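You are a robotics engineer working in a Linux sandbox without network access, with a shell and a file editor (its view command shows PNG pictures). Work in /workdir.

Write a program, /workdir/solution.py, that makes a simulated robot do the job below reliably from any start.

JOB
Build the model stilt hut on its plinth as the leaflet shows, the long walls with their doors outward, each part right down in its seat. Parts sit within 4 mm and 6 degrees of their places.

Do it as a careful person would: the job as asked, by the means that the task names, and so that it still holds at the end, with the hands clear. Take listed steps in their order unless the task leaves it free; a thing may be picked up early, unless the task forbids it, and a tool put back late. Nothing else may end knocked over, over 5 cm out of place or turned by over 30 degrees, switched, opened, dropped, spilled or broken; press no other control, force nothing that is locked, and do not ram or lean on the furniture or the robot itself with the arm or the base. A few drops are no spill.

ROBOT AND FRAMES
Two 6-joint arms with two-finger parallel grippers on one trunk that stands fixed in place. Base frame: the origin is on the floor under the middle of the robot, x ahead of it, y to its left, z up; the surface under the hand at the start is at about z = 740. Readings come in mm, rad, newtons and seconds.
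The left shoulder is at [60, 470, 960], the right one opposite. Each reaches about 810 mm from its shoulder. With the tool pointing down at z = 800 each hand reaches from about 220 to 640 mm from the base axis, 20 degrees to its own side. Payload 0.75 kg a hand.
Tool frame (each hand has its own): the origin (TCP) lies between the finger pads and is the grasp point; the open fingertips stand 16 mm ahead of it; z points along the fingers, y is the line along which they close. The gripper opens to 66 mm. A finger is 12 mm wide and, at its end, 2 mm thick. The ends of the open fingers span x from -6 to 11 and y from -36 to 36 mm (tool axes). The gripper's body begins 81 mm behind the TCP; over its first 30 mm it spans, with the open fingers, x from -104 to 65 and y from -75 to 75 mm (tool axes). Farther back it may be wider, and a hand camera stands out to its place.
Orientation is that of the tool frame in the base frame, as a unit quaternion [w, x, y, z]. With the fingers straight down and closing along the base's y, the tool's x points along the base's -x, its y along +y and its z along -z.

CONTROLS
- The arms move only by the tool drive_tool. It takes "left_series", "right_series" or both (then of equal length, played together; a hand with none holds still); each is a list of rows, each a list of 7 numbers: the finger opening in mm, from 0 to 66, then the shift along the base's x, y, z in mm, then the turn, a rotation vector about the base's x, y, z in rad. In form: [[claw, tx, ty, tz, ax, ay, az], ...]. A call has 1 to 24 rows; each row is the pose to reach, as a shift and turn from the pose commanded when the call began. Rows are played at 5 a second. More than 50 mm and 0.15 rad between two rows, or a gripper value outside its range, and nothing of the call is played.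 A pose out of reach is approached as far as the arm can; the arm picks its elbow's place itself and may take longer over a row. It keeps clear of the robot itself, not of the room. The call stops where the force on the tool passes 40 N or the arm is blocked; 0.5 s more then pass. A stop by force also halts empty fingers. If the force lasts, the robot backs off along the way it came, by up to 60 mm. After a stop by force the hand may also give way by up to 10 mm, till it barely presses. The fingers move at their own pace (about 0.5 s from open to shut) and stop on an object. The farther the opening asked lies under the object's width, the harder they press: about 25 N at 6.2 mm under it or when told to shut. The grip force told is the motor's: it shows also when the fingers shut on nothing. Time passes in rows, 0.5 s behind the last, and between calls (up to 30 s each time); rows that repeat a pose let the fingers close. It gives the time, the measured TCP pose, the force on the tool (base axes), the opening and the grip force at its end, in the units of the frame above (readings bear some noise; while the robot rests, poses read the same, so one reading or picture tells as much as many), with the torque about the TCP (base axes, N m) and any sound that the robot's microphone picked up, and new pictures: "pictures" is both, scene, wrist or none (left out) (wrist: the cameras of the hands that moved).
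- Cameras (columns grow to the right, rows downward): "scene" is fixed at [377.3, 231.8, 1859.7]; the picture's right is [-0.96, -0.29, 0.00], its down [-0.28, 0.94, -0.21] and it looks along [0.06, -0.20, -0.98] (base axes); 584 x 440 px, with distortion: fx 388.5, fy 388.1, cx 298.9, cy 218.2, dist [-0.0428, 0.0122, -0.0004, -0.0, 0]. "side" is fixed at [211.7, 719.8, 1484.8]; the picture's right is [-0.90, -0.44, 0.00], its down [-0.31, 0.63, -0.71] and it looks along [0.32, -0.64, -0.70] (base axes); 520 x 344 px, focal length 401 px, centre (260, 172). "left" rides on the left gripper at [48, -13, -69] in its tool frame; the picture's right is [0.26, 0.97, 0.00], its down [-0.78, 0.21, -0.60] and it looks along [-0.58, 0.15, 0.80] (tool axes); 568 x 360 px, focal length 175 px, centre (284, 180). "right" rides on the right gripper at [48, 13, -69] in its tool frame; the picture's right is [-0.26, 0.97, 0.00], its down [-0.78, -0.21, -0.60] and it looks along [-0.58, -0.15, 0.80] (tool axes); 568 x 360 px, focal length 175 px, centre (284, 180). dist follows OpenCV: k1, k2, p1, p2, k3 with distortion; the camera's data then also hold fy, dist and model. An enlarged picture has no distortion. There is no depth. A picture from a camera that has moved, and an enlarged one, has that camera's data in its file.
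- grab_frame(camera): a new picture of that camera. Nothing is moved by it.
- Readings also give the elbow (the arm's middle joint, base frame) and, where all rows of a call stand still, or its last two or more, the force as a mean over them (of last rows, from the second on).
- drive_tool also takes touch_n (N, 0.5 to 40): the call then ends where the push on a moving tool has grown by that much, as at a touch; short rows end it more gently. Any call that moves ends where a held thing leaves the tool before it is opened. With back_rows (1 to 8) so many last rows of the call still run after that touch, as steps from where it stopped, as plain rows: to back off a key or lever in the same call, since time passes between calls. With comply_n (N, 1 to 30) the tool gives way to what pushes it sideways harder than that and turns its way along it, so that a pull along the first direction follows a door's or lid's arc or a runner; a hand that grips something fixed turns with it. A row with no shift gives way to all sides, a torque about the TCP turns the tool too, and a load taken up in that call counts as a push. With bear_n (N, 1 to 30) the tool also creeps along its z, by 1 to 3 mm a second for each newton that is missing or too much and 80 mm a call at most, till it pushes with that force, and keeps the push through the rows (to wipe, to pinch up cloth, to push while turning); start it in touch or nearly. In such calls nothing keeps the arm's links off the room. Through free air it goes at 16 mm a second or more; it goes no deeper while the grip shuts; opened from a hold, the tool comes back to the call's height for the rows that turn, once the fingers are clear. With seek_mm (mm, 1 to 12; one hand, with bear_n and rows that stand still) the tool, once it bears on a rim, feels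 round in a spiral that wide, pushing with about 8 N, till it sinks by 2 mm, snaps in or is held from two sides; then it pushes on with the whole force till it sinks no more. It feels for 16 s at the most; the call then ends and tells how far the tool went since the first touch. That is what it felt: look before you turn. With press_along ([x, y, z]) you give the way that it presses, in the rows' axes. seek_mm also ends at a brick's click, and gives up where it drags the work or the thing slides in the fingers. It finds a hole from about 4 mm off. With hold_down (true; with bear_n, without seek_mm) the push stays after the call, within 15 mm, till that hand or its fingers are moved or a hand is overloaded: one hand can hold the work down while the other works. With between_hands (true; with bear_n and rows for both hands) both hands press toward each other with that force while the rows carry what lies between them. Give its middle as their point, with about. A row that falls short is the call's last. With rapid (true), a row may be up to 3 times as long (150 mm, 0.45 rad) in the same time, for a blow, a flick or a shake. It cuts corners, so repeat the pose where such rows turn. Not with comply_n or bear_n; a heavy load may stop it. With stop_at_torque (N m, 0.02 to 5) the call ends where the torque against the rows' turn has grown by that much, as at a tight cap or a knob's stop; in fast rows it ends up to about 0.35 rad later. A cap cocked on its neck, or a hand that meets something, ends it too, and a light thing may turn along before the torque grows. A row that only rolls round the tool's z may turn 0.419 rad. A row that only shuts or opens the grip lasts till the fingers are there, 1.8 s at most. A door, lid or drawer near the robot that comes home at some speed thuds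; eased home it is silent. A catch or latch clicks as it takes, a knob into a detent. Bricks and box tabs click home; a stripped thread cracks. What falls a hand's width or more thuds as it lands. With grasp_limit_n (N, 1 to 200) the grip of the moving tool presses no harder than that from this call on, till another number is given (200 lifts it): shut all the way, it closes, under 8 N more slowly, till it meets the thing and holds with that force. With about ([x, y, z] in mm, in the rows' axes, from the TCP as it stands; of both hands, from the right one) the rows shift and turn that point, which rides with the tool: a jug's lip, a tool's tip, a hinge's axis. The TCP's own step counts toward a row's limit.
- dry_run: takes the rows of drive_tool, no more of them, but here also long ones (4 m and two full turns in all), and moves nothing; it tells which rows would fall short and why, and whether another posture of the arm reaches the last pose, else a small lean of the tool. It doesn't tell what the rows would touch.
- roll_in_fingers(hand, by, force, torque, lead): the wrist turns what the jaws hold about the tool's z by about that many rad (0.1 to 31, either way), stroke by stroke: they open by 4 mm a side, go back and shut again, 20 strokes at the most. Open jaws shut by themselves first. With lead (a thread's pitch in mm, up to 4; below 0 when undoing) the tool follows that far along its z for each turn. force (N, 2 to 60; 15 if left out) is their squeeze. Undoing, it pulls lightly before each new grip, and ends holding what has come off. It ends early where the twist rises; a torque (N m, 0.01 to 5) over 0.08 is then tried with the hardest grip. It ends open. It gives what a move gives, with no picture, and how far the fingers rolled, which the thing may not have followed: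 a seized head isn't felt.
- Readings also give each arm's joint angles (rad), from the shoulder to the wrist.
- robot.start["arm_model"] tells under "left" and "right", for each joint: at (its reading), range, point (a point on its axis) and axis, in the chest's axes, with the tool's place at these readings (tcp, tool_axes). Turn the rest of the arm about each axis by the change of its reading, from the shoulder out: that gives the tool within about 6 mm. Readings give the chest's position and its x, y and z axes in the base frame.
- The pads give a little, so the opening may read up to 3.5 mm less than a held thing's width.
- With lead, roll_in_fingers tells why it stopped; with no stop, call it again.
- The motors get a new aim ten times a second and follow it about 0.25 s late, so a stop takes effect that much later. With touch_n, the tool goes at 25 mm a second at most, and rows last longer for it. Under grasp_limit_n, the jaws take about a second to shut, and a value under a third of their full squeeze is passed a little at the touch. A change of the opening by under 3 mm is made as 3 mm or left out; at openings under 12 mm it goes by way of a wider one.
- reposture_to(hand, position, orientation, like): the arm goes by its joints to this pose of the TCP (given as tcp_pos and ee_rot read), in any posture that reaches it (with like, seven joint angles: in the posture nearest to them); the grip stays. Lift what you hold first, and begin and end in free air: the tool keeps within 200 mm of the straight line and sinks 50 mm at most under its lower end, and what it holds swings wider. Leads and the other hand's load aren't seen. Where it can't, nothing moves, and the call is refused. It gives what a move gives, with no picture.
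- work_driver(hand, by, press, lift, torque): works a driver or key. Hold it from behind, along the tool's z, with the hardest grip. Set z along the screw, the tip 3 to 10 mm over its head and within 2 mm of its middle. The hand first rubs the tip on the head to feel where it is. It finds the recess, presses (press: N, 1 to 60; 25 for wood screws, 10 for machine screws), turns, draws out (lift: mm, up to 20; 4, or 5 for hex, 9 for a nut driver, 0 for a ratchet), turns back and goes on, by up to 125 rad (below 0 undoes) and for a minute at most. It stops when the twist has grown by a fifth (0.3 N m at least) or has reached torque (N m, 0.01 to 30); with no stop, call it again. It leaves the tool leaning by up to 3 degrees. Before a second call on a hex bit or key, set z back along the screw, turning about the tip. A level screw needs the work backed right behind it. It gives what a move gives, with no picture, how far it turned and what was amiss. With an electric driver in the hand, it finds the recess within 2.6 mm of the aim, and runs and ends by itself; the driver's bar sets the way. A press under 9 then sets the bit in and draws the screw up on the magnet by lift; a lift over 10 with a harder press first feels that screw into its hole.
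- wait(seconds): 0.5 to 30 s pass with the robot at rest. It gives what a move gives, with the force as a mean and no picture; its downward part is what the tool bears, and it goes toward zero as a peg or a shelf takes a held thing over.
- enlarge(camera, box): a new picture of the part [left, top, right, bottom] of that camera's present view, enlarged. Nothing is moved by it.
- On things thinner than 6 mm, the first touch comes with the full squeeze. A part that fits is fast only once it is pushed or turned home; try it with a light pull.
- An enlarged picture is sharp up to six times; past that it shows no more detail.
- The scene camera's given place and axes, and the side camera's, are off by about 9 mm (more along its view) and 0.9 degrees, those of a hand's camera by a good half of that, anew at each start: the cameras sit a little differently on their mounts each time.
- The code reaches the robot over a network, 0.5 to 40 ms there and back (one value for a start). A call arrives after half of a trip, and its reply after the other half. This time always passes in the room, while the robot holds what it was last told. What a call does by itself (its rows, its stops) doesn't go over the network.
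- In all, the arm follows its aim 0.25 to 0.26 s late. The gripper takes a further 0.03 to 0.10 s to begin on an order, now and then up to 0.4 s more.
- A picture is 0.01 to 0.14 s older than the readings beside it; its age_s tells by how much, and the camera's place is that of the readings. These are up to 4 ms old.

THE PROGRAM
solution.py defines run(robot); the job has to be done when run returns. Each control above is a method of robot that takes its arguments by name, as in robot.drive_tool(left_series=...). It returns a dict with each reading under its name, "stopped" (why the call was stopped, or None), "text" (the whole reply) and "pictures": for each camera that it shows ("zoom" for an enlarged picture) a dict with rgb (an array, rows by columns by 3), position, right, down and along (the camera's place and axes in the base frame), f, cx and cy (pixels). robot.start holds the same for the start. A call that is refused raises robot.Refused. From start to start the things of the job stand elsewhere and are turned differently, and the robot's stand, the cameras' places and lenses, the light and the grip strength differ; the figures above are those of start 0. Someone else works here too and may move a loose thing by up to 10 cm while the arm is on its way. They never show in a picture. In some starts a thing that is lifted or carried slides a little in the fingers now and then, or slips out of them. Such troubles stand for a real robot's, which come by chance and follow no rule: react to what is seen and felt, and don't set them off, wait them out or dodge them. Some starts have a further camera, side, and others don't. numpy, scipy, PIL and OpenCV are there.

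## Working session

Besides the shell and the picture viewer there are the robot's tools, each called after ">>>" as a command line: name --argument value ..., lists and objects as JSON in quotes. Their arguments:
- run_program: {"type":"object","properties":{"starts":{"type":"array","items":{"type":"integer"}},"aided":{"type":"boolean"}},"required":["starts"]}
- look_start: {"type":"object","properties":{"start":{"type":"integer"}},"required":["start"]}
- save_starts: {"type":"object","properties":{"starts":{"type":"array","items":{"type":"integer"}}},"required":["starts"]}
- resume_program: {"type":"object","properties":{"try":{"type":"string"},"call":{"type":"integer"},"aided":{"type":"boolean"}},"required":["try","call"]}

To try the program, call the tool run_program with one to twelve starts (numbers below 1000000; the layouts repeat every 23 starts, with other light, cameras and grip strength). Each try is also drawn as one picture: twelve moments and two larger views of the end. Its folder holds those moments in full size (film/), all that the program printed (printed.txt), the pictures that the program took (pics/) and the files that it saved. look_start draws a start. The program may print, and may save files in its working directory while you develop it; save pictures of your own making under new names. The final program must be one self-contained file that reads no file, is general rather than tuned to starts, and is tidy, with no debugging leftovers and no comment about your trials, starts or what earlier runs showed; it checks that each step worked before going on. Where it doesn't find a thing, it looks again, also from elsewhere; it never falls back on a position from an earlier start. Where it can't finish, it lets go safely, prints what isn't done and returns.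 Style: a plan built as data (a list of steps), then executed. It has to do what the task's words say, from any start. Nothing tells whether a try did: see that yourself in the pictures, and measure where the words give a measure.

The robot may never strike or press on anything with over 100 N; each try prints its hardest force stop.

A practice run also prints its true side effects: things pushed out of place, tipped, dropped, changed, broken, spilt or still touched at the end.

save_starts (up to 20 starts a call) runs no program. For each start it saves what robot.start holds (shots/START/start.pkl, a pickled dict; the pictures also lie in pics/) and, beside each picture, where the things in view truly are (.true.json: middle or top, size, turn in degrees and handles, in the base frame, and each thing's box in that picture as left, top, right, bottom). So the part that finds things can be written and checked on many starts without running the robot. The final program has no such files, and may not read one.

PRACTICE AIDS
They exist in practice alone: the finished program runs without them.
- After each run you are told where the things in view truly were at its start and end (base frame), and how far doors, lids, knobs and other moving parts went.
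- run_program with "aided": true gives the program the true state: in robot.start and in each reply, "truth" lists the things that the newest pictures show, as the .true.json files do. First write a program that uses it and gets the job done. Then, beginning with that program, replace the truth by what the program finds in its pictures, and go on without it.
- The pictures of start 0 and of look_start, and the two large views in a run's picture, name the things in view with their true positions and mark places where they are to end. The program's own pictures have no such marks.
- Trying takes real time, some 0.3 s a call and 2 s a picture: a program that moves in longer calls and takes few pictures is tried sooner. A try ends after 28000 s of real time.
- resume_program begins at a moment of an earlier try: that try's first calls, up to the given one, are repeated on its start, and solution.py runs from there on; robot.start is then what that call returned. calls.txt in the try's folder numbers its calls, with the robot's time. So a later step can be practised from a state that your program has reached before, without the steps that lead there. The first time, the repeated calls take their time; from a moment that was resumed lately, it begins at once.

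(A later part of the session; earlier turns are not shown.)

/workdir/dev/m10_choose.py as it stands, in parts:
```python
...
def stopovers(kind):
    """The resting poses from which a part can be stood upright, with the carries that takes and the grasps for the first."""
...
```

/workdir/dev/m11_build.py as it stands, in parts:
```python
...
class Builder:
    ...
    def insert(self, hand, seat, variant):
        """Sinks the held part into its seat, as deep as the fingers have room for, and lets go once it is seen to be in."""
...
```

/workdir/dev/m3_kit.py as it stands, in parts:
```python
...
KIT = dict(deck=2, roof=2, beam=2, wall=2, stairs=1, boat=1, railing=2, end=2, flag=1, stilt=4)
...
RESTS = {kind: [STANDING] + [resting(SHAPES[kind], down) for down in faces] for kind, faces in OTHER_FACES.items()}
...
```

```bash
cd /workdir; cat > /tmp/t.py <<'E'
import sys; sys.path.insert(0,'/workdir/dev')
from m10_choose import *
for k in KIT:
    st=stopovers(k); out=[]
    for r in RESTS[k]:
        c=[(n,len(g)) for rest,n,g in st if rest is r]
        out.append('%s:%s'%((-r[2,:3]).round(1).tolist(),c[0] if c else 'NONE'))
    print(k,' '.join(out))
E
python3 /tmp/t.py; sed -n 32,84p dev/m3_kit.py; grep -n "def spread" -A6 dev/m1_math.py; grep -n "^def " dev/m1_math.py; sed -n 70,103p dev/m2_solid.py
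```

```text
deck [-0.0, -0.0, -1.0]:(0, 232) [0.0, 0.3, 1.0]:NONE
roof [-0.0, -0.0, -1.0]:(0, 606) [1.0, -0.0, -0.0]:(1, 10) [-1.0, -0.0, -0.0]:(1, 10) [0.0, 0.7, 0.7]:NONE [-0.0, -0.7, 0.7]:NONE
beam [-0.0, -0.0, -1.0]:(0, 424) [1.0, -0.0, -0.0]:(2, 8) [-1.0, -0.0, -0.0]:(2, 8) [0.0, 1.0, -0.0]:(1, 8) [-0.0, -1.0, -0.0]:(1, 8)
wall [-0.0, -0.0, -1.0]:(0, 544) [0.0, 1.0, -0.0]:(2, 15) [-0.0, -1.0, -0.0]:(2, 8) [1.0, -0.0, -0.0]:(1, 19) [-1.0, -0.0, -0.0]:(1, 19)
stairs [-0.0, -0.0, -1.0]:(0, 1092) [1.0, -0.0, -0.0]:(1, 9) [-1.0, -0.0, -0.0]:(1, 9) [0.0, 1.0, -0.0]:(1, 18) [-0.0, -0.8, 0.7]:NONE
boat [-0.0, -0.0, -1.0]:(0, 170) [0.0, 1.0, -0.0]:(1, 5) [-0.0, -1.0, -0.0]:(1, 5) [0.0, -0.0, 1.0]:NONE
railing [-0.0, -0.0, -1.0]:(0, 436) [1.0, -0.0, 0.1]:(2, 7) [-1.0, -0.0, 0.1]:(2, 8) [0.0, 1.0, -0.0]:(1, 18) [-0.0, -1.0, -0.0]:(1, 18) [0.0, -0.0, 1.0]:(2, 18)
end [-0.0, -0.0, -1.0]:(0, 456) [1.0, -0.0, -0.0]:(1, 7) [-1.0, -0.0, -0.0]:(1, 7) [0.0, 1.0, -0.0]:(1, 17) [-0.0, -1.0, -0.0]:(1, 17) [0.0, -0.0, 1.0]:(2, 7)
flag [-0.0, -0.0, -1.0]:(0, 226) [-0.2, -1.0, -0.0]:NONE [0.6, -0.8, 0.0]:NONE [1.0, -0.0, -0.0]:(1, 7) [0.6, 0.8, 0.0]:NONE [-0.2, 1.0, -0.0]:NONE
stilt [-0.0, -0.0, -1.0]:(0, 1416) [1.0, -0.0, -0.0]:(1, 19)
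def stilt_solids():
    return [turned(0, 0, [(0, 11.2), (2.3, 13.9), (STILT_TOP, 13.9)], "dark"), peg(0, 0, STILT_TOP, 77)]


def beam_solids():
    return ([box(-8.95, 8.95, -56.6, 56.6, 0, BEAM_TOP, "dark")] + [hole(0, s * SPAN, BEAM_TOP, 8.7) for s in BOTH]
            + [peg(0, s * HALF_BAY, BEAM_TOP, 29.4) for s in BOTH])


def deck_solids():
    return ([box(-88.2, 88.2, -28.15, 28.15, 0, DECK_TOP, "deck")] + [hole(s * SPAN, 0, DECK_TOP, 8.7) for s in BOTH]
            + [peg(s * RAIL_X, 0, DECK_TOP, 15.05) for s in BOTH])


def wall_solids():
    face = 7.05
    solids = [box(-53.9, 53.9, -face, face, 0, WALL_TOP, "wall"),
              panel(1, -face, -9.8, 9.8, 0.4, 39.4, "white"), panel(1, -face, -7.4, 7.4, 0.4, 36.9, "frame", 2)]
    for s in BOTH:
        solids += [peg(s * HALF_BAY, 0, WALL_TOP, 57.3),
                   box(s * 30.7, s * 34.4, face, 10.55, 0, RIB_TOP, "rib"),
                   box(s * 49.85, s * 53.3, face, 10.55, 0, RIB_TOP, "rib"),
                   panel(1, -face, s * 18.4, s * 45.5, 17.1, 37.8, "frame"),
                   panel(1, -face, s * 24.7, s * 39.15, 17.1, 37.8, "white", 2),
                   panel(1, -face, s * 26.6, s * 37.25, 19.0, 35.9, "pane", 3)]
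    return solids


def end_solids():
    return [box(-6.95, 6.95, -20.65, 20.65, 0, 49, "white")] + [panel(0, s * 6.95, -9, 9, 17.2, 37.3, "frame") for s in BOTH]


def railing_solids():
    posts = [box(-2.25, 2.25, y - 2.25, y + 2.25, 7.6, 24.1, "shaded") for y in (0, 17.1, -17.1, 40.3, -40.3, 52.4, -52.4)]
    return ([box(-5.85, 5.85, -55, 55, 24.1, 31.8, "white"), box(-8, 8, -55, 55, 0, 7.6, "shaded")]
            + [hole(0, s * HALF_BAY, 7.6, 8.7) for s in BOTH] + posts)


def roof_solids():
    gable = [(-47.2, 0), (47.2, 0), (47.2, 8.7), (6.8, 33.9), (-6.8, 33.9), (-47.2, 8.7)]
    return [Solid([[(s * 27.85, y, z) for y, z in gable] for s in BOTH], "red"), box(-27.6, 27.6, -6.8, 6.8, 33.9, 44.4, "red")]


def boat_solids():
    side = [(1, 0), (0.74, 0.68), (0.44, 1), (-0.44, 1), (-0.74, 0.68)]
    hull = [(s * 45.9 * a, s * 13 * b) for s in BOTH for a, b in side]
    return [Solid([ring(hull, 0), ring(hull, 14.1)], "blue", round_=True), box(-13.8, 13.8, -7.8, 7.8, 14.1, 23.2, "white")]


def stairs_solids():
    return [box(-15, 15, -30.2 + 8.66 * i, 30.2, 9.87 * i, 9.87 * (i + 1), "deck") for i in range(7)]


102:def spread(shift, turn, rise=None, lean=None):
103-    """Covariance of a pose: sideways mm, degrees about z, mm along z, degrees of lean."""
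104-    rise = shift if rise is None else rise
105-    lean = turn if lean is None else lean
106-    return np.diag(np.square([shift, shift, rise, lean * DEG, lean * DEG, turn * DEG]))
107-
108-
17:def rot(vector):
21:def rot_y(angle):
26:def rot_z(angle):
31:def rot_vector(matrix):
35:def pose(position=(0, 0, 0), rotation=np.eye(3)):
41:def upright(x, y, z, yaw=0.0):
45:def inverse(m):
49:def apply(m, points):
53:def placed(poses, points):
58:def shifted(m, shift):
62:def nudge(twist):
66:def twist_between(a, b):
72:def gap_between(a, b):
77:def blend(a, b, share):
82:def yaw_of(m):
86:def lean_of(m):
90:def wrap(angle):
94:def norm(v):
98:def unit(v):
102:def spread(shift, turn, rise=None, lean=None):
109:def carried(covariance, m):


def panel(axis, at, a0, a1, z0, z1, material, layer=1):
    """A painted rectangle on the upright face that lies at this x (axis 0) or y (axis 1)."""
    rings = [[(d, a, z) if axis == 0 else (a, d, z) for a, z in rectangle(a0, a1, z0, z1)]
             for d in (at, at + math.copysign(0.03 * layer, at))]
    return Solid(rings, material, paint=True)


class Shape:
    """Solids together, with their edges cut into short pieces."""

    def __init__(self, solids):
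        self.solids = solids
        corners = np.vstack([s.corners for s in solids])
        self.low, self.high = corners.min(0), corners.max(0)
        self.middle = (self.low + self.high) / 2
        self.radius = norm(self.high - self.low) / 2
        self.corners, self.core = corners, solids[0].middle
        massive = [s for s in solids if not s.paint]
        self.centre = np.average([s.middle for s in massive], 0, [ConvexHull(s.corners).volume for s in massive])
        self.hull = ConvexHull(np.vstack([s.corners for s in massive])).equations
        edges = [(i, *e) for i, s in enumerate(solids) for e in s.edges]
        self.drawn = bool(edges)
        if edges:
            owner, self.first, self.last, left, right, soft = (np.array(c) for c in zip(*edges))
            cuts = np.ceil(np.linalg.norm(self.last - self.first, axis=1) / 8 + 1e-6).astype(int)
            self.edge = np.repeat(np.arange(len(edges)), cuts)
            self.share = np.concatenate([np.arange(c) / c for c in cuts])
            self.step = ((self.last - self.first) / cuts[:, None])[self.edge]
            self.start = self.first[self.edge] + self.share[:, None] * (self.last - self.first)[self.edge]
            self.owner, self.left, self.right, self.soft = (a[self.edge] for a in (owner, left, right, soft))
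```

```bash
cd /workdir; ls; ls dev; wc -l dev/m*.py; cat dev/cfg.json
```

```text
bak
dev
mont.py
pics
runs
shots
solution.py
start0
stats.py
v
__pycache__
brief.sh
build.py
cfg.json
collect.py
dbg.py
ed.py
geo.py
harness.py
head.txt
kin0.py
m10_choose.py
m11_build.py
m1_math.py
m2_solid.py
m3_kit.py
m4_vision.py
m5_find.py
m6_arm.py
m7_site.py
m8_plan.py
m9_hand.py
mon.sh
peek.py
plot.py
runner.py
t1.py
t10.py
t11.py
t12.py
t13.py
t14.py
t15.py
t16.py
t17.py
t18.py
t19.py
t2.py
t20.py
t21.py
t22.py
t23.py
t24.py
t25.py
t26.py
t27.py
t28.py
t29.py
t3.py
t30.py
t31.py
t32.py
t33.py
t34.py
t35.py
t36.py
t37.py
t38.py
t39.py
t4.py
t40.py
t41.py
t42.py
t43.py
t44.py
t45.py
t46.py
t47.py
t48.py
t5.py
t50.py
t51.py
t52.py
t53.py
t6.py
t7.py
t8.py
t9.py
tracing.py
x1.py
x2.py
zm.py
   298 dev/m10_choose.py
   390 dev/m11_build.py
   132 dev/m1_math.py
   115 dev/m2_solid.py
   211 dev/m3_kit.py
   289 dev/m4_vision.py
   218 dev/m5_find.py
   250 dev/m6_arm.py
   249 dev/m7_site.py
   213 dev/m8_plan.py
   404 dev/m9_hand.py
  2769 total
{}
```

```bash
cd /workdir; cat dev/head.txt; cat dev/m1_math.py dev/m2_solid.py dev/m3_kit.py
```

```text
"""Builds the model stilt hut on its plinth, in the order of the leaflet.

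The kit's shapes are fitted to the pictures, which gives a map of the table, the true poses of the hands and the way
a part sits in the fingers. The plan (make_plan) is a list of steps. Each step checks its own result and, after any
trouble, is begun again from a fresh look at the table.
"""
import collections
import functools
import itertools
import math

import cv2
import numpy as np
from scipy.spatial import ConvexHull
from scipy.spatial.transform import Rotation

# ---------------------------------------------------------------- poses

UP = np.array([0.0, 0.0, 1.0])
DEG = math.pi / 180


def rot(vector):
    return cv2.Rodrigues(np.asarray(vector, float))[0]


def rot_y(angle):
    c, s = math.cos(angle), math.sin(angle)
    return np.array([[c, 0, s], [0, 1.0, 0], [-s, 0, c]])


def rot_z(angle):
    c, s = math.cos(angle), math.sin(angle)
    return np.array([[c, -s, 0], [s, c, 0], [0, 0, 1.0]])


def rot_vector(matrix):
    return Rotation.from_matrix(matrix).as_rotvec()


def pose(position=(0, 0, 0), rotation=np.eye(3)):
    m = np.eye(4)
    m[:3, :3], m[:3, 3] = rotation, position
    return m


def upright(x, y, z, yaw=0.0):
    return pose((x, y, z), rot_z(yaw))


def inverse(m):
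    return pose(-m[:3, :3].T @ m[:3, 3], m[:3, :3].T)


def apply(m, points):
    return np.asarray(points, float) @ m[:3, :3].T + m[:3, 3]


def placed(poses, points):
    """Points in each of many poses."""
    return points @ poses[..., :3, :3].swapaxes(-1, -2) + poses[..., None, :3, 3]


def shifted(m, shift):
    return pose(m[:3, 3] + shift, m[:3, :3])


def nudge(twist):
    return pose(twist[:3], rot(twist[3:]))


def twist_between(a, b):
    """The twist, in a's own axes, that takes pose a to pose b."""
    d = inverse(a) @ b
    return np.r_[d[:3, 3], rot_vector(d[:3, :3])]


def gap_between(a, b):
    """The shift and turn, in base axes, that take pose a to pose b."""
    return np.r_[b[:3, 3] - a[:3, 3], rot_vector(b[:3, :3] @ a[:3, :3].T)]


def blend(a, b, share):
    gap = gap_between(a, b) * share
    return pose(a[:3, 3] + gap[:3], rot(gap[3:]) @ a[:3, :3])


def yaw_of(m):
    return math.atan2(m[1, 0] - m[0, 1], m[0, 0] + m[1, 1])


def lean_of(m):
    return math.acos(min(1.0, max(-1.0, m[2, 2])))


def wrap(angle):
    return (angle + math.pi) % (2 * math.pi) - math.pi


def norm(v):
    return float(np.linalg.norm(v))


def unit(v):
    return v / (np.linalg.norm(v, axis=-1, keepdims=True) + 1e-12)


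def spread(shift, turn, rise=None, lean=None):
    """Covariance of a pose: sideways mm, degrees about z, mm along z, degrees of lean."""
    rise = shift if rise is None else rise
    lean = turn if lean is None else lean
    return np.diag(np.square([shift, shift, rise, lean * DEG, lean * DEG, turn * DEG]))


def carried(covariance, m):
    """The covariance of a pose, given in the axes of a frame that lies at m in it."""
    adjoint = np.kron(np.eye(2), m[:3, :3])
    adjoint[:3, 3:] = np.cross(m[:3, 3], m[:3, :3].T).T
    return adjoint @ covariance @ adjoint.T


class Frame:
    """A pose that rides on another."""

    def __init__(self, local, parent=None):
        self.local, self.parent = local, parent

    @property
    def world(self):
        return self.local if self.parent is None else self.parent.world @ self.local

    def rides_on(self, other):
        return self is other or (self.parent is not None and self.parent.rides_on(other))

    def attach(self, parent):
        world = self.world
        self.parent = parent
        self.local = world if parent is None else inverse(parent.world) @ world
from m1_math import *
# ---------------------------------------------------------------- shapes

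COLOURS = dict(
    table=(165, 172, 176), sand=(210, 186, 139), water=(121, 172, 190), peg=(201, 163, 115),
    dark=(77, 60, 51), deck=(186, 145, 95), rack=(172, 128, 90), wall=(128, 90, 65),
    rib=(160, 120, 80), white=(237, 234, 232), red=(167, 79, 54), blue=(62, 115, 160),
    green=(55, 125, 70), pane=(70, 80, 92), frame=(150, 62, 58), hole=(48, 38, 26), black=(30, 29, 30),
    paper=(190, 187, 180), shaded=(160, 158, 156))
MATERIALS = list(COLOURS)
UNKNOWN = -1


class Solid:
    """A convex body skinned over rings of corners; of a round one only the outline shows, and a thin one is given a berth."""

    def __init__(self, rings, material, round_=False, paint=False, drawn=True, berth=0.0):
        rings = np.asarray(rings, float)
        k, n = rings.shape[:2]
        self.corners = rings.reshape(-1, 3)
        self.material, self.paint, self.round, self.berth = MATERIALS.index(material), paint, round_, berth
        self.middle = self.corners.mean(0)
        self.radius = np.linalg.norm(self.corners - self.middle, axis=1).max()
        after = np.roll(rings, -1, axis=1)
        sides = np.cross(after[1:] - rings[:-1], rings[1:] - after[:-1]).reshape(-1, 3)
        caps = [np.cross(rings[i], after[i]).sum(0) for i in (0, -1)]
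        anchors = np.vstack([(rings[1:] + rings[:-1] + after[1:] + after[:-1]).reshape(-1, 3) / 4,
                             rings[0].mean(0), rings[-1].mean(0)])
        normals = unit(np.vstack([sides, caps]))
        self.normals = normals * np.sign(((anchors - self.middle) * normals).sum(1))[:, None]
        self.offsets = (self.normals * anchors).sum(1)
        bottom, top, edges = (k - 1) * n, (k - 1) * n + 1, []
        for i, j in itertools.product(range(k), range(n)):
            below = bottom if i == 0 else (i - 1) * n + j
            above = top if i == k - 1 else i * n + j
            if not paint:
                edges.append((rings[i, j], after[i, j], below, above, round_ and 0 < i < k - 1))
                if i < k - 1:
                    edges.append((rings[i, j], rings[i + 1, j], i * n + (j - 1) % n, above, round_))
            elif i == k - 1:
                edges.append((rings[i, j], after[i, j], top, top, False))
        self.edges = [(a, b, self.normals[f], self.normals[g], soft) for a, b, f, g, soft in edges if drawn]


def ring(outline, z):
    return [(x, y, z) for x, y in outline]


def rectangle(x0, x1, y0, y1):
    return [(x0, y0), (x1, y0), (x1, y1), (x0, y1)]


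def circle(x, y, diameter, sides=20):
    angles = (np.arange(sides) + 0.5) * 2 * math.pi / sides
    radius = diameter / (1 + math.cos(math.pi / sides))
    return np.c_[x + radius * np.cos(angles), y + radius * np.sin(angles)]


def box(x0, x1, y0, y1, z0, z1, material, **kind):
    outline = rectangle(x0, x1, y0, y1)
    return Solid([ring(outline, z0), ring(outline, z1)], material, **kind)


def turned(x, y, profile, material):
    return Solid([ring(circle(x, y, d), z) for z, d in profile], material, round_=True)


def patch(outline, z, material):
    return Solid([ring(outline, z - 0.02), ring(outline, z + 0.03)], material, paint=True)


def panel(axis, at, a0, a1, z0, z1, material, layer=1):
    """A painted rectangle on the upright face that lies at this x (axis 0) or y (axis 1)."""
    rings = [[(d, a, z) if axis == 0 else (a, d, z) for a, z in rectangle(a0, a1, z0, z1)]
             for d in (at, at + math.copysign(0.03 * layer, at))]
    return Solid(rings, material, paint=True)


class Shape:
    """Solids together, with their edges cut into short pieces."""

    def __init__(self, solids):
        self.solids = solids
        corners = np.vstack([s.corners for s in solids])
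        self.low, self.high = corners.min(0), corners.max(0)
        self.middle = (self.low + self.high) / 2
        self.radius = norm(self.high - self.low) / 2
        self.corners, self.core = corners, solids[0].middle
        massive = [s for s in solids if not s.paint]
        self.centre = np.average([s.middle for s in massive], 0, [ConvexHull(s.corners).volume for s in massive])
        self.hull = ConvexHull(np.vstack([s.corners for s in massive])).equations
        edges = [(i, *e) for i, s in enumerate(solids) for e in s.edges]
        self.drawn = bool(edges)
        if edges:
            owner, self.first, self.last, left, right, soft = (np.array(c) for c in zip(*edges))
            cuts = np.ceil(np.linalg.norm(self.last - self.first, axis=1) / 8 + 1e-6).astype(int)
            self.edge = np.repeat(np.arange(len(edges)), cuts)
            self.share = np.concatenate([np.arange(c) / c for c in cuts])
            self.step = ((self.last - self.first) / cuts[:, None])[self.edge]
            self.start = self.first[self.edge] + self.share[:, None] * (self.last - self.first)[self.edge]
            self.owner, self.left, self.right, self.soft = (a[self.edge] for a in (owner, left, right, soft))


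class Body(Frame):
    def __init__(self, name, shape, local, parent=None):
        super().__init__(local, parent)
        self.name, self.shape, self.home, self.sure, self.support = name, shape, local, True, 0.0

    @property
    def corners(self):
        return apply(self.world, self.shape.corners)

    @property
    def middle(self):
        return apply(self.world, self.shape.middle)
from m2_solid import *
# ---------------------------------------------------------------- the kit (mm; each part stands on z = 0)

TABLE_Z = 740.0
PLINTH_TOP, SOCKET_DEPTH = 24.1, 18.0
HUT_X, HUT_Y = -4.5, 27.5
SPAN, HALF_BAY, RAIL_X = 42.1, 28.6, 79.3
STILT_TOP, BEAM_TOP, DECK_TOP, WALL_TOP, RIB_TOP = 66.0, 13.7, 7.7, 49.8, 46.0
FLAG_SOCKET = (-87.6, -80.8)
BOAT_PEGS, STAIR_PEGS = [(39.9, -70.6), (71.9, -70.6)], [(-24.6, -42.7), (-24.6, -70.8)]
STAIRS_AT = (-24.6, -62.8)
BOTH = (-1, 1)


def peg(x, y, foot, top):
    return turned(x, y, [(foot, 8.0), (top - 2.3, 8.0), (top, 5.3)], "peg")


def hole(x, y, z, diameter):
    return patch(circle(x, y, diameter), z + 0.02, "hole")


def plinth_solids():
    shore = [(110, 12.5), (83.2, -0.1), (57.2, -32.5), (13.45, -44.8), (-6, -73.2), (0.8, -102.5)]
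    sockets = [(HUT_X + i * SPAN, HUT_Y + j * SPAN) for i in BOTH for j in BOTH] + [FLAG_SOCKET]
    return ([box(-110, 110, -102.5, 102.5, 0, PLINTH_TOP, "sand")]
            + [patch([(110, -102.5)] + bay, PLINTH_TOP, "water") for bay in (shore[:3], shore[2:])]
            + [hole(x, y, PLINTH_TOP, 14.5) for x, y in sockets]
            + [peg(x, y, PLINTH_TOP, PLINTH_TOP + 7) for x, y in BOAT_PEGS + STAIR_PEGS])


def stilt_solids():
    return [turned(0, 0, [(0, 11.2), (2.3, 13.9), (STILT_TOP, 13.9)], "dark"), peg(0, 0, STILT_TOP, 77)]


def beam_solids():
    return ([box(-8.95, 8.95, -56.6, 56.6, 0, BEAM_TOP, "dark")] + [hole(0, s * SPAN, BEAM_TOP, 8.7) for s in BOTH]
            + [peg(0, s * HALF_BAY, BEAM_TOP, 29.4) for s in BOTH])


def deck_solids():
    return ([box(-88.2, 88.2, -28.15, 28.15, 0, DECK_TOP, "deck")] + [hole(s * SPAN, 0, DECK_TOP, 8.7) for s in BOTH]
            + [peg(s * RAIL_X, 0, DECK_TOP, 15.05) for s in BOTH])


def wall_solids():
    face = 7.05
    solids = [box(-53.9, 53.9, -face, face, 0, WALL_TOP, "wall"),
              panel(1, -face, -9.8, 9.8, 0.4, 39.4, "white"), panel(1, -face, -7.4, 7.4, 0.4, 36.9, "frame", 2)]
    for s in BOTH:
        solids += [peg(s * HALF_BAY, 0, WALL_TOP, 57.3),
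                   box(s * 30.7, s * 34.4, face, 10.55, 0, RIB_TOP, "rib"),
                   box(s * 49.85, s * 53.3, face, 10.55, 0, RIB_TOP, "rib"),
                   panel(1, -face, s * 18.4, s * 45.5, 17.1, 37.8, "frame"),
                   panel(1, -face, s * 24.7, s * 39.15, 17.1, 37.8, "white", 2),
                   panel(1, -face, s * 26.6, s * 37.25, 19.0, 35.9, "pane", 3)]
    return solids


def end_solids():
    return [box(-6.95, 6.95, -20.65, 20.65, 0, 49, "white")] + [panel(0, s * 6.95, -9, 9, 17.2, 37.3, "frame") for s in BOTH]


def railing_solids():
    posts = [box(-2.25, 2.25, y - 2.25, y + 2.25, 7.6, 24.1, "shaded") for y in (0, 17.1, -17.1, 40.3, -40.3, 52.4, -52.4)]
    return ([box(-5.85, 5.85, -55, 55, 24.1, 31.8, "white"), box(-8, 8, -55, 55, 0, 7.6, "shaded")]
            + [hole(0, s * HALF_BAY, 7.6, 8.7) for s in BOTH] + posts)


def roof_solids():
    gable = [(-47.2, 0), (47.2, 0), (47.2, 8.7), (6.8, 33.9), (-6.8, 33.9), (-47.2, 8.7)]
    return [Solid([[(s * 27.85, y, z) for y, z in gable] for s in BOTH], "red"), box(-27.6, 27.6, -6.8, 6.8, 33.9, 44.4, "red")]


def boat_solids():
    side = [(1, 0), (0.74, 0.68), (0.44, 1), (-0.44, 1), (-0.74, 0.68)]
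    hull = [(s * 45.9 * a, s * 13 * b) for s in BOTH for a, b in side]
    return [Solid([ring(hull, 0), ring(hull, 14.1)], "blue", round_=True), box(-13.8, 13.8, -7.8, 7.8, 14.1, 23.2, "white")]


def stairs_solids():
    return [box(-15, 15, -30.2 + 8.66 * i, 30.2, 9.87 * i, 9.87 * (i + 1), "deck") for i in range(7)]


def flag_solids():
    pennant = Solid([[(-3, s, 93.4), (-3, s, 109), (-29.9, s, 101.2)] for s in BOTH], "green", berth=2.5)
    return [turned(0, 0, [(0, 11.2), (2.3, 13.8), (60.6, 13.8), (68.9, 6.6)], "white"), turned(0, 0, [(68.9, 6.6), (111.9, 6.6)], "white"), pennant]


def rack_solids():
    return [box(-110.25, 110.25, -22.05, 22.05, 0, 17.7, "rack")] + [hole(46 * i, 0, 17.7, 15.7) for i in range(-2, 3)]


def leaflet_solids():
    board = [(0, 2.5), (3, 0.5), (153, 259), (150, 261)]
    return [Solid([[(x, s * 212, z) for x, z in board] for s in BOTH], "paper")]


def table_solids():
    return [box(-300, 300, -600, 600, -25, 0, "table")]


SHAPES = {name: Shape(make()) for name, make in dict(
    plinth=plinth_solids, rack=rack_solids, stilt=stilt_solids, beam=beam_solids, deck=deck_solids, wall=wall_solids,
    end=end_solids, railing=railing_solids, roof=roof_solids, boat=boat_solids, stairs=stairs_solids,
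    flag=flag_solids, leaflet=leaflet_solids, table=table_solids).items()}
TWOFOLD = {"rack", "stilt", "beam", "deck", "end", "railing", "roof", "boat"}
KIT = dict(deck=2, roof=2, beam=2, wall=2, stairs=1, boat=1, railing=2, end=2, flag=1, stilt=4)
RACK_FLOOR = 4.0
SIDES, ENDS, TOP = [(1, 0, 0), (-1, 0, 0)], [(0, 1, 0), (0, -1, 0)], [(0, 0, 1)]
OTHER_FACES = dict(
    stilt=SIDES[:1], flag=[(math.cos(a * DEG), math.sin(a * DEG), 0) for a in (-101, -54, 0, 54, 101)], beam=SIDES + ENDS,
    deck=[(0, 0.3, 1)], wall=ENDS + SIDES, end=SIDES + ENDS + TOP, railing=SIDES + ENDS + TOP, boat=ENDS + TOP,
    roof=SIDES + [(0, 1, 1), (0, -1, 1)], stairs=SIDES + [(0, 1, 0), (0, -1, 1)])


def resting(shape, down):
    """The pose in which a shape rests on the table, on the firm face of its hull that looks most nearly this way."""
    normals, offsets = shape.hull[:, :3], shape.hull[:, 3]
    feet = shape.centre - normals * (normals @ shape.centre + offsets)[:, None]
    firm = shape.hull[(feet @ normals.T + offsets).max(1) < 0.01]
    face = firm[np.argmax(firm[:, :3] @ down)]
    return pose((0, 0, TABLE_Z - face[3]), Rotation.align_vectors([-UP], [face[:3]])[0].as_matrix())


STANDING = upright(0, 0, TABLE_Z)
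RESTS = {kind: [STANDING] + [resting(SHAPES[kind], down) for down in faces] for kind, faces in OTHER_FACES.items()}


class Seat:
    """A part's place on the plinth, how deep it sinks into it, and the seats that guide it at points (x, y).

    On its way down the part passes gates: a height and the play along x and y there."""

    def __init__(self, label, kind, x, y, z, depth, guides=(), yaw=0.0):
        self.label, self.kind, self.depth, self.guides = label, kind, depth, guides
        self.place, self.part, self.spare = upright(x, y, z, yaw), None, min(depth - 4.5, 38.0)
        self.tippy, self.push = kind == "railing", dict(railing=3.0, end=4.0).get(kind, 6.5)
        self.gates = [(depth, (9.0, 0.9)), (RIB_TOP, (0.8, 9.0))] if kind == "end" else [(depth, (1.4, 1.4))]
        self.top = max(s.corners[:, 2].max() for s in SHAPES[kind].solids if (s.corners[:, :2].min(0) * s.corners[:, :2].max(0) < 0).all())
        turns = 24 if kind == "stilt" else 2 if kind in TWOFOLD else 1
        self.variants = [self.place @ upright(0, 0, 0, 2 * math.pi * i / turns) for i in range(turns)]


def leaflet_stages():
    """The seats, grouped and ordered as the leaflet's steps."""
    across, along = {-1: "left", 1: "right"}, {-1: "front", 1: "back"}
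    foot = PLINTH_TOP - SOCKET_DEPTH
    floor = foot + STILT_TOP + BEAM_TOP + DECK_TOP
    at = lambda x, y: (HUT_X + x, HUT_Y + y)
    stilts = {(i, j): Seat(f"{along[j]} {across[i]} stilt", "stilt", *at(i * SPAN, j * SPAN), foot, SOCKET_DEPTH)
              for i in BOTH for j in BOTH}
    beams = {i: Seat(f"{across[i]} beam", "beam", *at(i * SPAN, 0), foot + STILT_TOP, 11.0,
                     [(stilts[i, j], at(i * SPAN, j * SPAN)) for j in BOTH]) for i in BOTH}
    on_beams = lambda j: [(beams[i], at(i * SPAN, j * HALF_BAY)) for i in BOTH]
    decks = {j: Seat(f"{along[j]} deck board", "deck", *at(0, j * HALF_BAY), floor - DECK_TOP, 15.7, on_beams(j)) for j in BOTH}
    walls = {j: Seat(f"{along[j]} long wall", "wall", *at(0, j * HALF_BAY), floor, 8.0, on_beams(j), (j + 1) * math.pi / 2)
             for j in BOTH}
    between = lambda guides, x: [(guides[j], at(x, j * HALF_BAY)) for j in BOTH]
    ends = [Seat(f"{across[i]} end wall", "end", *at(i * SPAN, 0), floor, WALL_TOP, between(walls, i * SPAN)) for i in BOTH]
    railings = [Seat(f"{across[i]} railing", "railing", *at(i * RAIL_X, 0), floor, 7.35, between(decks, i * RAIL_X)) for i in BOTH]
    roofs = [Seat(f"{across[i]} roof half", "roof", *at(i * HALF_BAY, 0), floor + WALL_TOP, 7.5, between(walls, i * HALF_BAY))
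             for i in BOTH]
    yard = [Seat("boat", "boat", *np.mean(BOAT_PEGS, 0), PLINTH_TOP, 7.0), Seat("stairs", "stairs", *STAIRS_AT, PLINTH_TOP, 7.0)]
    flag = [Seat("flagpole", "flag", *FLAG_SOCKET, foot, SOCKET_DEPTH)]
    return [list(stilts.values()), list(beams.values()), list(decks.values()), list(walls.values()), ends, railings, roofs, yard, flag]


CLEARING = Shape([box(-110, 110, -110, 110, 0, 50, "table", drawn=False)])
SWEPT = Shape([box(-120, 120, -113, 113, 0, 50, "table", drawn=False)])
HANDOVER = Body("handover", Shape([box(250, 420, -130, 130, 0, 50, "table", drawn=False)]), STANDING)
PLATFORM = Body("platform", Shape([box(-300, 195, -620, 620, 700, 838, "black", drawn=False)]), np.eye(4))


class Relief:
    """The height of all that stands on the table, on a grid of millimetres."""

    def __init__(self, bodies, low=(100, -760), size=(880, 1520)):
        self.low, self.grown = np.array(low), {0: np.full(size, TABLE_Z, np.float32)}
        for body in bodies:
            world = body.world
            for solid in body.shape.solids:
                if not solid.paint:
                    self.raise_by(solid, world)

    def raise_by(self, solid, world):
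        corners, height = apply(world, solid.corners)[:, :2] - self.low, self.grown[0]
        ends = corners.min(0) - solid.berth, corners.max(0) + 1 + solid.berth
        first, last = (np.clip(np.rint(end), 0, height.shape).astype(int) for end in ends)
        x, y = np.meshgrid(*(np.arange(a, b, dtype=np.float32) + c for a, b, c in zip(first, last, self.low)), indexing="ij")
        top, bottom = np.full(x.shape, np.inf), np.full(x.shape, -np.inf)
        normals = solid.normals @ world[:3, :3].T
        for normal, offset in zip(normals, solid.offsets + solid.berth * np.hypot(normals[:, 0], normals[:, 1])):
            level = (offset + normal @ world[:3, 3] - normal[0] * x - normal[1] * y) / math.copysign(max(abs(normal[2]), 1e-6), normal[2])
            top, bottom = (np.minimum(top, level), bottom) if math.copysign(1, normal[2]) > 0 else (top, np.maximum(bottom, level))
        cells = height[first[0]:last[0], first[1]:last[1]]
        cells[top >= bottom] = np.maximum(cells, top)[top >= bottom]

    def heights(self, points, margin):
        """The greatest height within a margin round each point."""
        pitch = 1 if margin < 9 else 4
        if margin not in self.grown:
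            cells = cv2.dilate(self.grown[0], np.ones((pitch, pitch)))[pitch // 2::pitch, pitch // 2::pitch]
            self.grown[margin] = cv2.dilate(cells, cv2.getStructuringElement(cv2.MORPH_ELLIPSE, (2 * (margin // pitch) + 1,) * 2))
        height = self.grown[margin]
        x, y = (np.clip(((points[..., i] - self.low[i] + 0.5) / pitch).astype(np.int32), 0, height.shape[i] - 1) for i in (0, 1))
        return height[x, y]

    def lift(self, points, margin, over):
        """By how much each cloud of points has to rise to keep a margin sideways and another one upward."""
        return (self.heights(points, margin) + over - points[..., 2]).max(-1)
```

```bash
cd /workdir; cat dev/m4_vision.py
```

```text
from m2_solid import *
# ---------------------------------------------------------------- fitting shapes to pictures

DARK_LEVEL = 20.0
PALETTE = np.array(list(COLOURS.values()), float)


class Shot:
    """A picture without distortion and the frame of the camera that took it."""

    def __init__(self, picture, frame):
        self.frame, self.rgb = frame, picture["rgb"]
        self.f, self.centre = picture["f"], np.array([picture["cx"], picture["cy"]]) - 0.5
        self.size = np.array(self.rgb.shape[1::-1])
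        self.slopes = {}

    def pixels(self, points):
        """Pixels of points given in the camera's own axes."""
        return self.centre + self.f * points[..., :2] / np.maximum(points[..., 2:], 1e-3)

    def project(self, points):
        return self.pixels(apply(inverse(self.frame.world), points))

    def rays(self, pixels):
        return np.c_[(pixels - self.centre) / self.f, np.ones(len(pixels))]

    def on_level(self, pixels, z):
        camera = self.frame.world
        rays = self.rays(np.atleast_2d(pixels)) @ camera[:3, :3].T
        return camera[:3, 3] + rays * ((z - camera[2, 3]) / rays[:, 2])[:, None]

    def holds(self, pixels, margin=0.0):
        return ((pixels >= margin) & (pixels <= self.size - 1 - margin)).all(-1)

    def slope(self, blur):
        """The change of tone along the columns and along the rows, and the brightness."""
        if blur not in self.slopes:
            soft = cv2.GaussianBlur(self.rgb.astype(np.float32), (0, 0), blur) + DARK_LEVEL
            gain = (1.2 + 2.0 * blur) / 8
            self.slopes[blur] = [cv2.Sobel(soft, -1, dx, 1 - dx, scale=gain) / soft for dx in (1, 0)]
            self.slopes[blur].append(cv2.cvtColor(soft, cv2.COLOR_RGB2GRAY))
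        return self.slopes[blur]


def look_up(image, pixels):
    grid = pixels.astype(np.float32)
    return cv2.remap(image, grid[..., 0], grid[..., 1], cv2.INTER_LINEAR, borderMode=cv2.BORDER_CONSTANT)


class Hits:
    """What the rays through some pixels meet first."""

    def __init__(self, shot, bodies, pixels):
        count, camera = len(pixels), shot.frame.world
        rays = shot.rays(pixels)
        heading = unit(rays)
        self.depth, self.normal = np.full(count, np.inf), np.zeros((count, 3))
        self.body, self.solid, self.material = (np.full(count, UNKNOWN) for _ in range(3))
        self.round, self.drawn = np.zeros(count, bool), np.ones(count, bool)
        for b, body in enumerate(bodies):
            world = body.world
            eye = inverse(world) @ camera
            near = self.toward(heading @ eye[:3, :3].T, eye[:3, 3], body.shape)
            if not len(near):
                continue
            local = rays[near] @ eye[:3, :3].T
            local_heading = unit(local)
            for s, solid in enumerate(body.shape.solids):
                some = self.toward(local_heading, eye[:3, 3], solid)
                if not len(some):
                    continue
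                rate = local[some] @ solid.normals.T
                at = (solid.offsets - solid.normals @ eye[:3, 3]) / np.where(abs(rate) < 1e-12, 1e-12, rate)
                entries = np.where(rate < 0, at, -np.inf)
                face, entry = entries.argmax(1), entries.max(1)
                hit = (entry > 0) & (entry < np.where(rate >= 0, at, np.inf).min(1)) & (entry < self.depth[near[some]])
                rows = near[some[hit]]
                self.depth[rows], self.body[rows], self.solid[rows] = entry[hit], b, s
                self.material[rows], self.round[rows], self.drawn[rows] = solid.material, solid.round, bool(solid.edges)
                self.normal[rows] = solid.normals[face[hit]] @ world[:3, :3].T
        light = 0.63 + 0.37 * self.normal[:, 2]
        self.tone = np.log(PALETTE[self.material] * light[:, None] + DARK_LEVEL)

    @staticmethod
    def toward(heading, eye, thing):
        way = thing.middle - eye
        clear = way @ way - thing.radius ** 2
        return np.flatnonzero(heading @ way > math.sqrt(clear)) if clear > 0 else np.arange(len(heading))


class Outline:
    """Points on the visible edges of some bodies, with the change of tone expected across each."""

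    def __init__(self, shot, bodies, others=(), spacing=4.0):
        self.shot, self.bodies = shot, list(bodies)
        camera = shot.frame.world
        columns = [self.sample(b, body, camera, spacing) for b, body in enumerate(self.bodies) if body.shape.drawn]
        body, solid, piece, along, local, seen, across = (np.concatenate(c) for c in zip(*columns))
        pixel, count = shot.pixels(seen), len(body)
        hits = Hits(shot, self.bodies + [o for o in others if o not in self.bodies],
                    np.vstack([pixel - 1.5 * across, pixel + 1.5 * across]))
        a, b = slice(0, count), slice(count, None)
        slack = 0.6 + 8 * seen[:, 2] / shot.f
        own = [(hits.body[i] == body) & (hits.solid[i] == solid) for i in (a, b)]
        hidden = [~mine & (hits.depth[i] < seen[:, 2] - slack) for mine, i in zip(own, (a, b))]
        alike = hits.material[a] == hits.material[b]
        flush = ((hits.normal[a] * hits.normal[b]).sum(1) > 0.9) & alike
        keep = (own[0] | own[1]) & ~hidden[0] & ~hidden[1] & ~flush & hits.drawn[a] & hits.drawn[b]
        known = (hits.material[a] != UNKNOWN) & (hits.material[b] != UNKNOWN)
        change = hits.tone[b] - hits.tone[a]
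        colour = np.log(PALETTE[hits.material[b]] / PALETTE[hits.material[a]])
        contrast = np.maximum(3 * np.linalg.norm(colour - colour.mean(1, keepdims=True), axis=1),
                              np.minimum(np.linalg.norm(change, axis=1), np.linalg.norm(colour, axis=1)))
        signed = known & ~alike & (contrast > 0.7)
        keep &= ~(known & (np.maximum(PALETTE[hits.material[a], 0], PALETTE[hits.material[b], 0]) < 80) & (hits.body[a] != hits.body[b]))
        self.body, self.piece, self.along, self.local = body[keep], piece[keep], along[keep], local[keep]
        self.seen, self.pixel, self.across = seen[keep], pixel[keep], across[keep]
        self.change, self.signed = change[keep], signed[keep]
        self.weight = np.where(signed, 1.0, np.where(alike, 0.4, 0.6))[keep]

    def sample(self, index, body, camera, spacing):
        shape, shot = body.shape, self.shot
        view = inverse(camera) @ body.world
        way = inverse(view)[:3, 3] - shape.start
        left, right = (way * shape.left).sum(1) > 0, (way * shape.right).sum(1) > 0
        pieces = np.flatnonzero(np.where(shape.soft, left != right, left | right))
        first, last = apply(view, shape.start[pieces]), apply(view, shape.start[pieces] + shape.step[pieces])
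        p, q = shot.pixels(first), shot.pixels(last)
        inside = (first[:, 2] > 8) & (last[:, 2] > 8) & (shot.holds(p) | shot.holds(q))
        pieces, run = pieces[inside], (q - p)[inside]
        length = np.linalg.norm(run, axis=1)
        ends = np.cumsum(length)
        marks = np.arange(spacing / 2, ends[-1] if len(ends) else 0, spacing)
        which = np.searchsorted(ends, marks)
        along = 1 - (ends[which] - marks) / length[which]
        piece = pieces[which]
        local = shape.start[piece] + along[:, None] * shape.step[piece]
        seen = apply(view, local)
        across = unit(run[which])[:, ::-1] * (1, -1)
        keep = shot.holds(shot.pixels(seen), 3)
        return [c[keep] for c in (np.full(len(piece), index), shape.owner[piece], piece, along, local, seen, across)]

    def motion(self, free):
        """How each point moves in the picture with the twists of the free frames: points x 2 x twists."""
        camera, count = self.shot.frame.world, len(self.body)
        x, y, z = self.seen.T
        lens = self.shot.f / z[:, None, None] * np.stack([np.c_[np.ones(count), np.zeros(count), -x / z],
                                                          np.c_[np.zeros(count), np.ones(count), -y / z]], 1)
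        out = np.zeros((count, 2, 6 * len(free)))
        for i, frame in enumerate(free):
            sign = np.array([int(b.rides_on(frame)) - int(self.shot.frame.rides_on(frame)) for b in self.bodies])
            rows = np.flatnonzero(sign[self.body])
            if len(rows):
                view = inverse(frame.world) @ camera
                shift = sign[self.body[rows], None, None] * lens[rows] @ view[:3, :3].T
                out[rows, :, 6 * i:6 * i + 3] = shift
                out[rows, :, 6 * i + 3:6 * i + 6] = np.cross(apply(view, self.seen[rows])[:, None], shift)
        return out

    def response(self, pixels, blur, rows=slice(None)):
        """How much the picture at these pixels (points x tries x 2) looks like each point's edge."""
        by_column, by_row, _ = self.shot.slope(blur)
        across = self.across[rows, None].astype(np.float32)
        step = look_up(by_column, pixels), look_up(by_row, pixels)
        change = step[0] * across[..., :1] + step[1] * across[..., 1:]
        askew = step[0] * across[..., 1:] - step[1] * across[..., :1]
        size2 = np.einsum("ijk,ijk->ij", change, change) + 1e-9
        size = np.sqrt(size2) * (size2 / (size2 + np.einsum("ijk,ijk->ij", askew, askew))) ** 2
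        stress = lambda c: c - 0.6 * c.mean(-1, keepdims=True)
        stressed = stress(change)
        match = np.einsum("ijk,ik->ij", stressed, unit(stress(self.change[rows])).astype(np.float32))
        match /= np.sqrt(np.einsum("ijk,ijk->ij", stressed, stressed)) + 1e-9
        return size * np.where(self.signed[rows, None], np.clip(0.35 + 0.75 * match, 0, 1) ** 2, 1.0)

    def find_edges(self, reach):
        """Notes the likeliest edges across each point, within reach pixels."""
        offsets = np.arange(-reach - 1, reach + 2, dtype=float)
        self.offset, self.strength = np.zeros((len(self.body), 3)), np.zeros((len(self.body), 3))
        if not len(self.body):
            return
        pixels = self.pixel[:, None] + offsets[:, None] * self.across[:, None]
        relative = self.response(pixels, 0.9)
        step = relative * look_up(self.shot.slope(0.9)[2], pixels)
        before, at, after = step[:, :-2], step[:, 1:-1], step[:, 2:]
        peaks = np.where((at > before) & (at >= after), relative[:, 1:-1], 0)
        best = np.argsort(-peaks, axis=1)[:, :3]
        before, at, after, peaks = (np.take_along_axis(v, best, 1) for v in (before, at, after, peaks))
        between = 0.5 * (after - before) / (2 * at - before - after + 1e-9)
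        self.offset = offsets[1:-1][best] + np.clip(between, -0.5, 0.5)
        self.strength = saturate(peaks) * np.sqrt(peaks / (peaks[:, :1] + 1e-9))


def saturate(response):
    return response ** 2 / (response ** 2 + 0.1 ** 2)


class Fit:
    """Moves the free frames (frame: covariance of its present pose) till the bodies' edges lie on the pictures'."""

    NOISE = 2.5

    def __init__(self, views, free, others=(), spacing=4.0):
        self.views, self.others, self.spacing = views, list(others), spacing
        self.free = list(free)
        self.origin = [f.local.copy() for f in self.free]
        self.prior = np.zeros((6 * len(free),) * 2)
        for i, frame in enumerate(self.free):
            self.prior[6 * i:6 * i + 6, 6 * i:6 * i + 6] = np.linalg.inv(free[frame])
        self.information, self.outlines = self.prior, []

    def moved(self):
        return np.concatenate([twist_between(o, f.local) for o, f in zip(self.origin, self.free)] + [[]])

    def move(self, twists):
        for frame, twist in zip(self.free, twists.reshape(-1, 6)):
            frame.local = frame.local @ nudge(twist)

    def trace(self, spacing):
        outlines = [Outline(shot, bodies, self.others, spacing) for shot, bodies in self.views]
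        return [o for o in outlines if len(o.body)]

    def search(self, blurs=(6.0, 3.0), tries=700, points=260):
        """Tries many poses drawn from the prior, drawing nearer to the best ones."""
        random = np.random.default_rng(0)
        outlines = self.trace(2 * self.spacing)
        total = sum(len(o.body) for o in outlines)
        if total < 10:
            return self
        rows = [np.flatnonzero(random.random(len(o.body)) < points * o.weight / (0.7 * total)) for o in outlines]
        sets = [(o, r, o.motion(self.free)[r]) for o, r in zip(outlines, rows) if len(r)]
        root, moved = np.linalg.cholesky(np.linalg.inv(self.prior)), self.moved()
        mean, cover = np.linalg.solve(root, moved), np.eye(len(root))
        for blur in np.repeat(blurs, 3):
            draws = random.multivariate_normal(mean, cover, tries, method="cholesky")
            draws[0] = mean
            twists = draws @ root.T - moved
            score = -0.002 * points * np.square(draws).sum(1)
            for o, r, motion in sets:
                pixels = o.pixel[r, None] + (motion @ twists.T).transpose(0, 2, 1)
                response = o.response(pixels, float(blur), r)
                score += o.weight[r] @ (response / (response + 0.25))
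            best = draws[np.argsort(-score)[:tries // 20]]
            mean, cover = best[:tries // 100].mean(0), 0.85 * np.cov(best.T) + 0.15 * cover
        self.move(root @ mean - moved)
        return self

    def settle(self, reaches=(10, 4)):
        """Pulls the edges onto the nearest like edges of the pictures, ever more choosily."""
        for reach in reaches:
            self.outlines = self.trace(self.spacing)
            if not self.outlines:
                break
            for o in self.outlines:
                o.find_edges(reach)
            slope = np.vstack([np.einsum("ij,ijk->ik", o.across, o.motion(self.free)) for o in self.outlines])
            offset, strength, weight = (np.concatenate([getattr(o, a) for o in self.outlines])
                                        for a in ("offset", "strength", "weight"))
            moved, twists = self.moved(), np.zeros(slope.shape[1])
            for width in np.geomspace(max(reach / 2, 1.0), max(reach / 8, 0.9), 9):
                error = offset - (slope @ twists)[:, None]
                belief = strength * np.exp(-0.5 * (error / width) ** 2)
                belief *= (weight / (belief.sum(1) + 0.15) / self.NOISE ** 2)[:, None]
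                self.information = self.prior + slope.T @ (slope * belief.sum(1)[:, None])
                twists = np.linalg.solve(self.information, slope.T @ (belief * offset).sum(1) - self.prior @ moved)
            self.move(twists)
            error = offset - (slope @ twists)[:, None]
            found = np.minimum(1, 1.25 * (strength * np.exp(-0.5 * (error / 1.3) ** 2)).max(1))
            for o, part in zip(self.outlines, np.split(found, np.cumsum([len(o.body) for o in self.outlines]))):
                o.found = part
        return self

    def support(self, *bodies):
        """The share of these bodies' edges that the pictures show, and the number of points behind it."""
        found = total = 0.0
        for o in self.outlines:
            weight = o.weight ** 2 * np.array([b in bodies for b in o.bodies])[o.body]
            found, total = found + weight @ o.found, total + weight.sum()
        return found / (total + 1e-9), total

    def covariance(self, frame):
        i = 6 * self.free.index(frame)
        return np.linalg.inv(self.information)[i:i + 6, i:i + 6]

    def evidence(self, frame, floor):
        """The pose of a free frame and its covariance as the pictures alone give them, no surer than the floor."""
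        i = 6 * self.free.index(frame)
        both, prior = np.linalg.inv(self.covariance(frame)), self.prior[i:i + 6, i:i + 6]
        covariance = np.linalg.inv(both - 0.999 * prior)
        return frame.local @ nudge(covariance @ prior @ self.moved()[i:i + 6] * 0.999), covariance + floor
```

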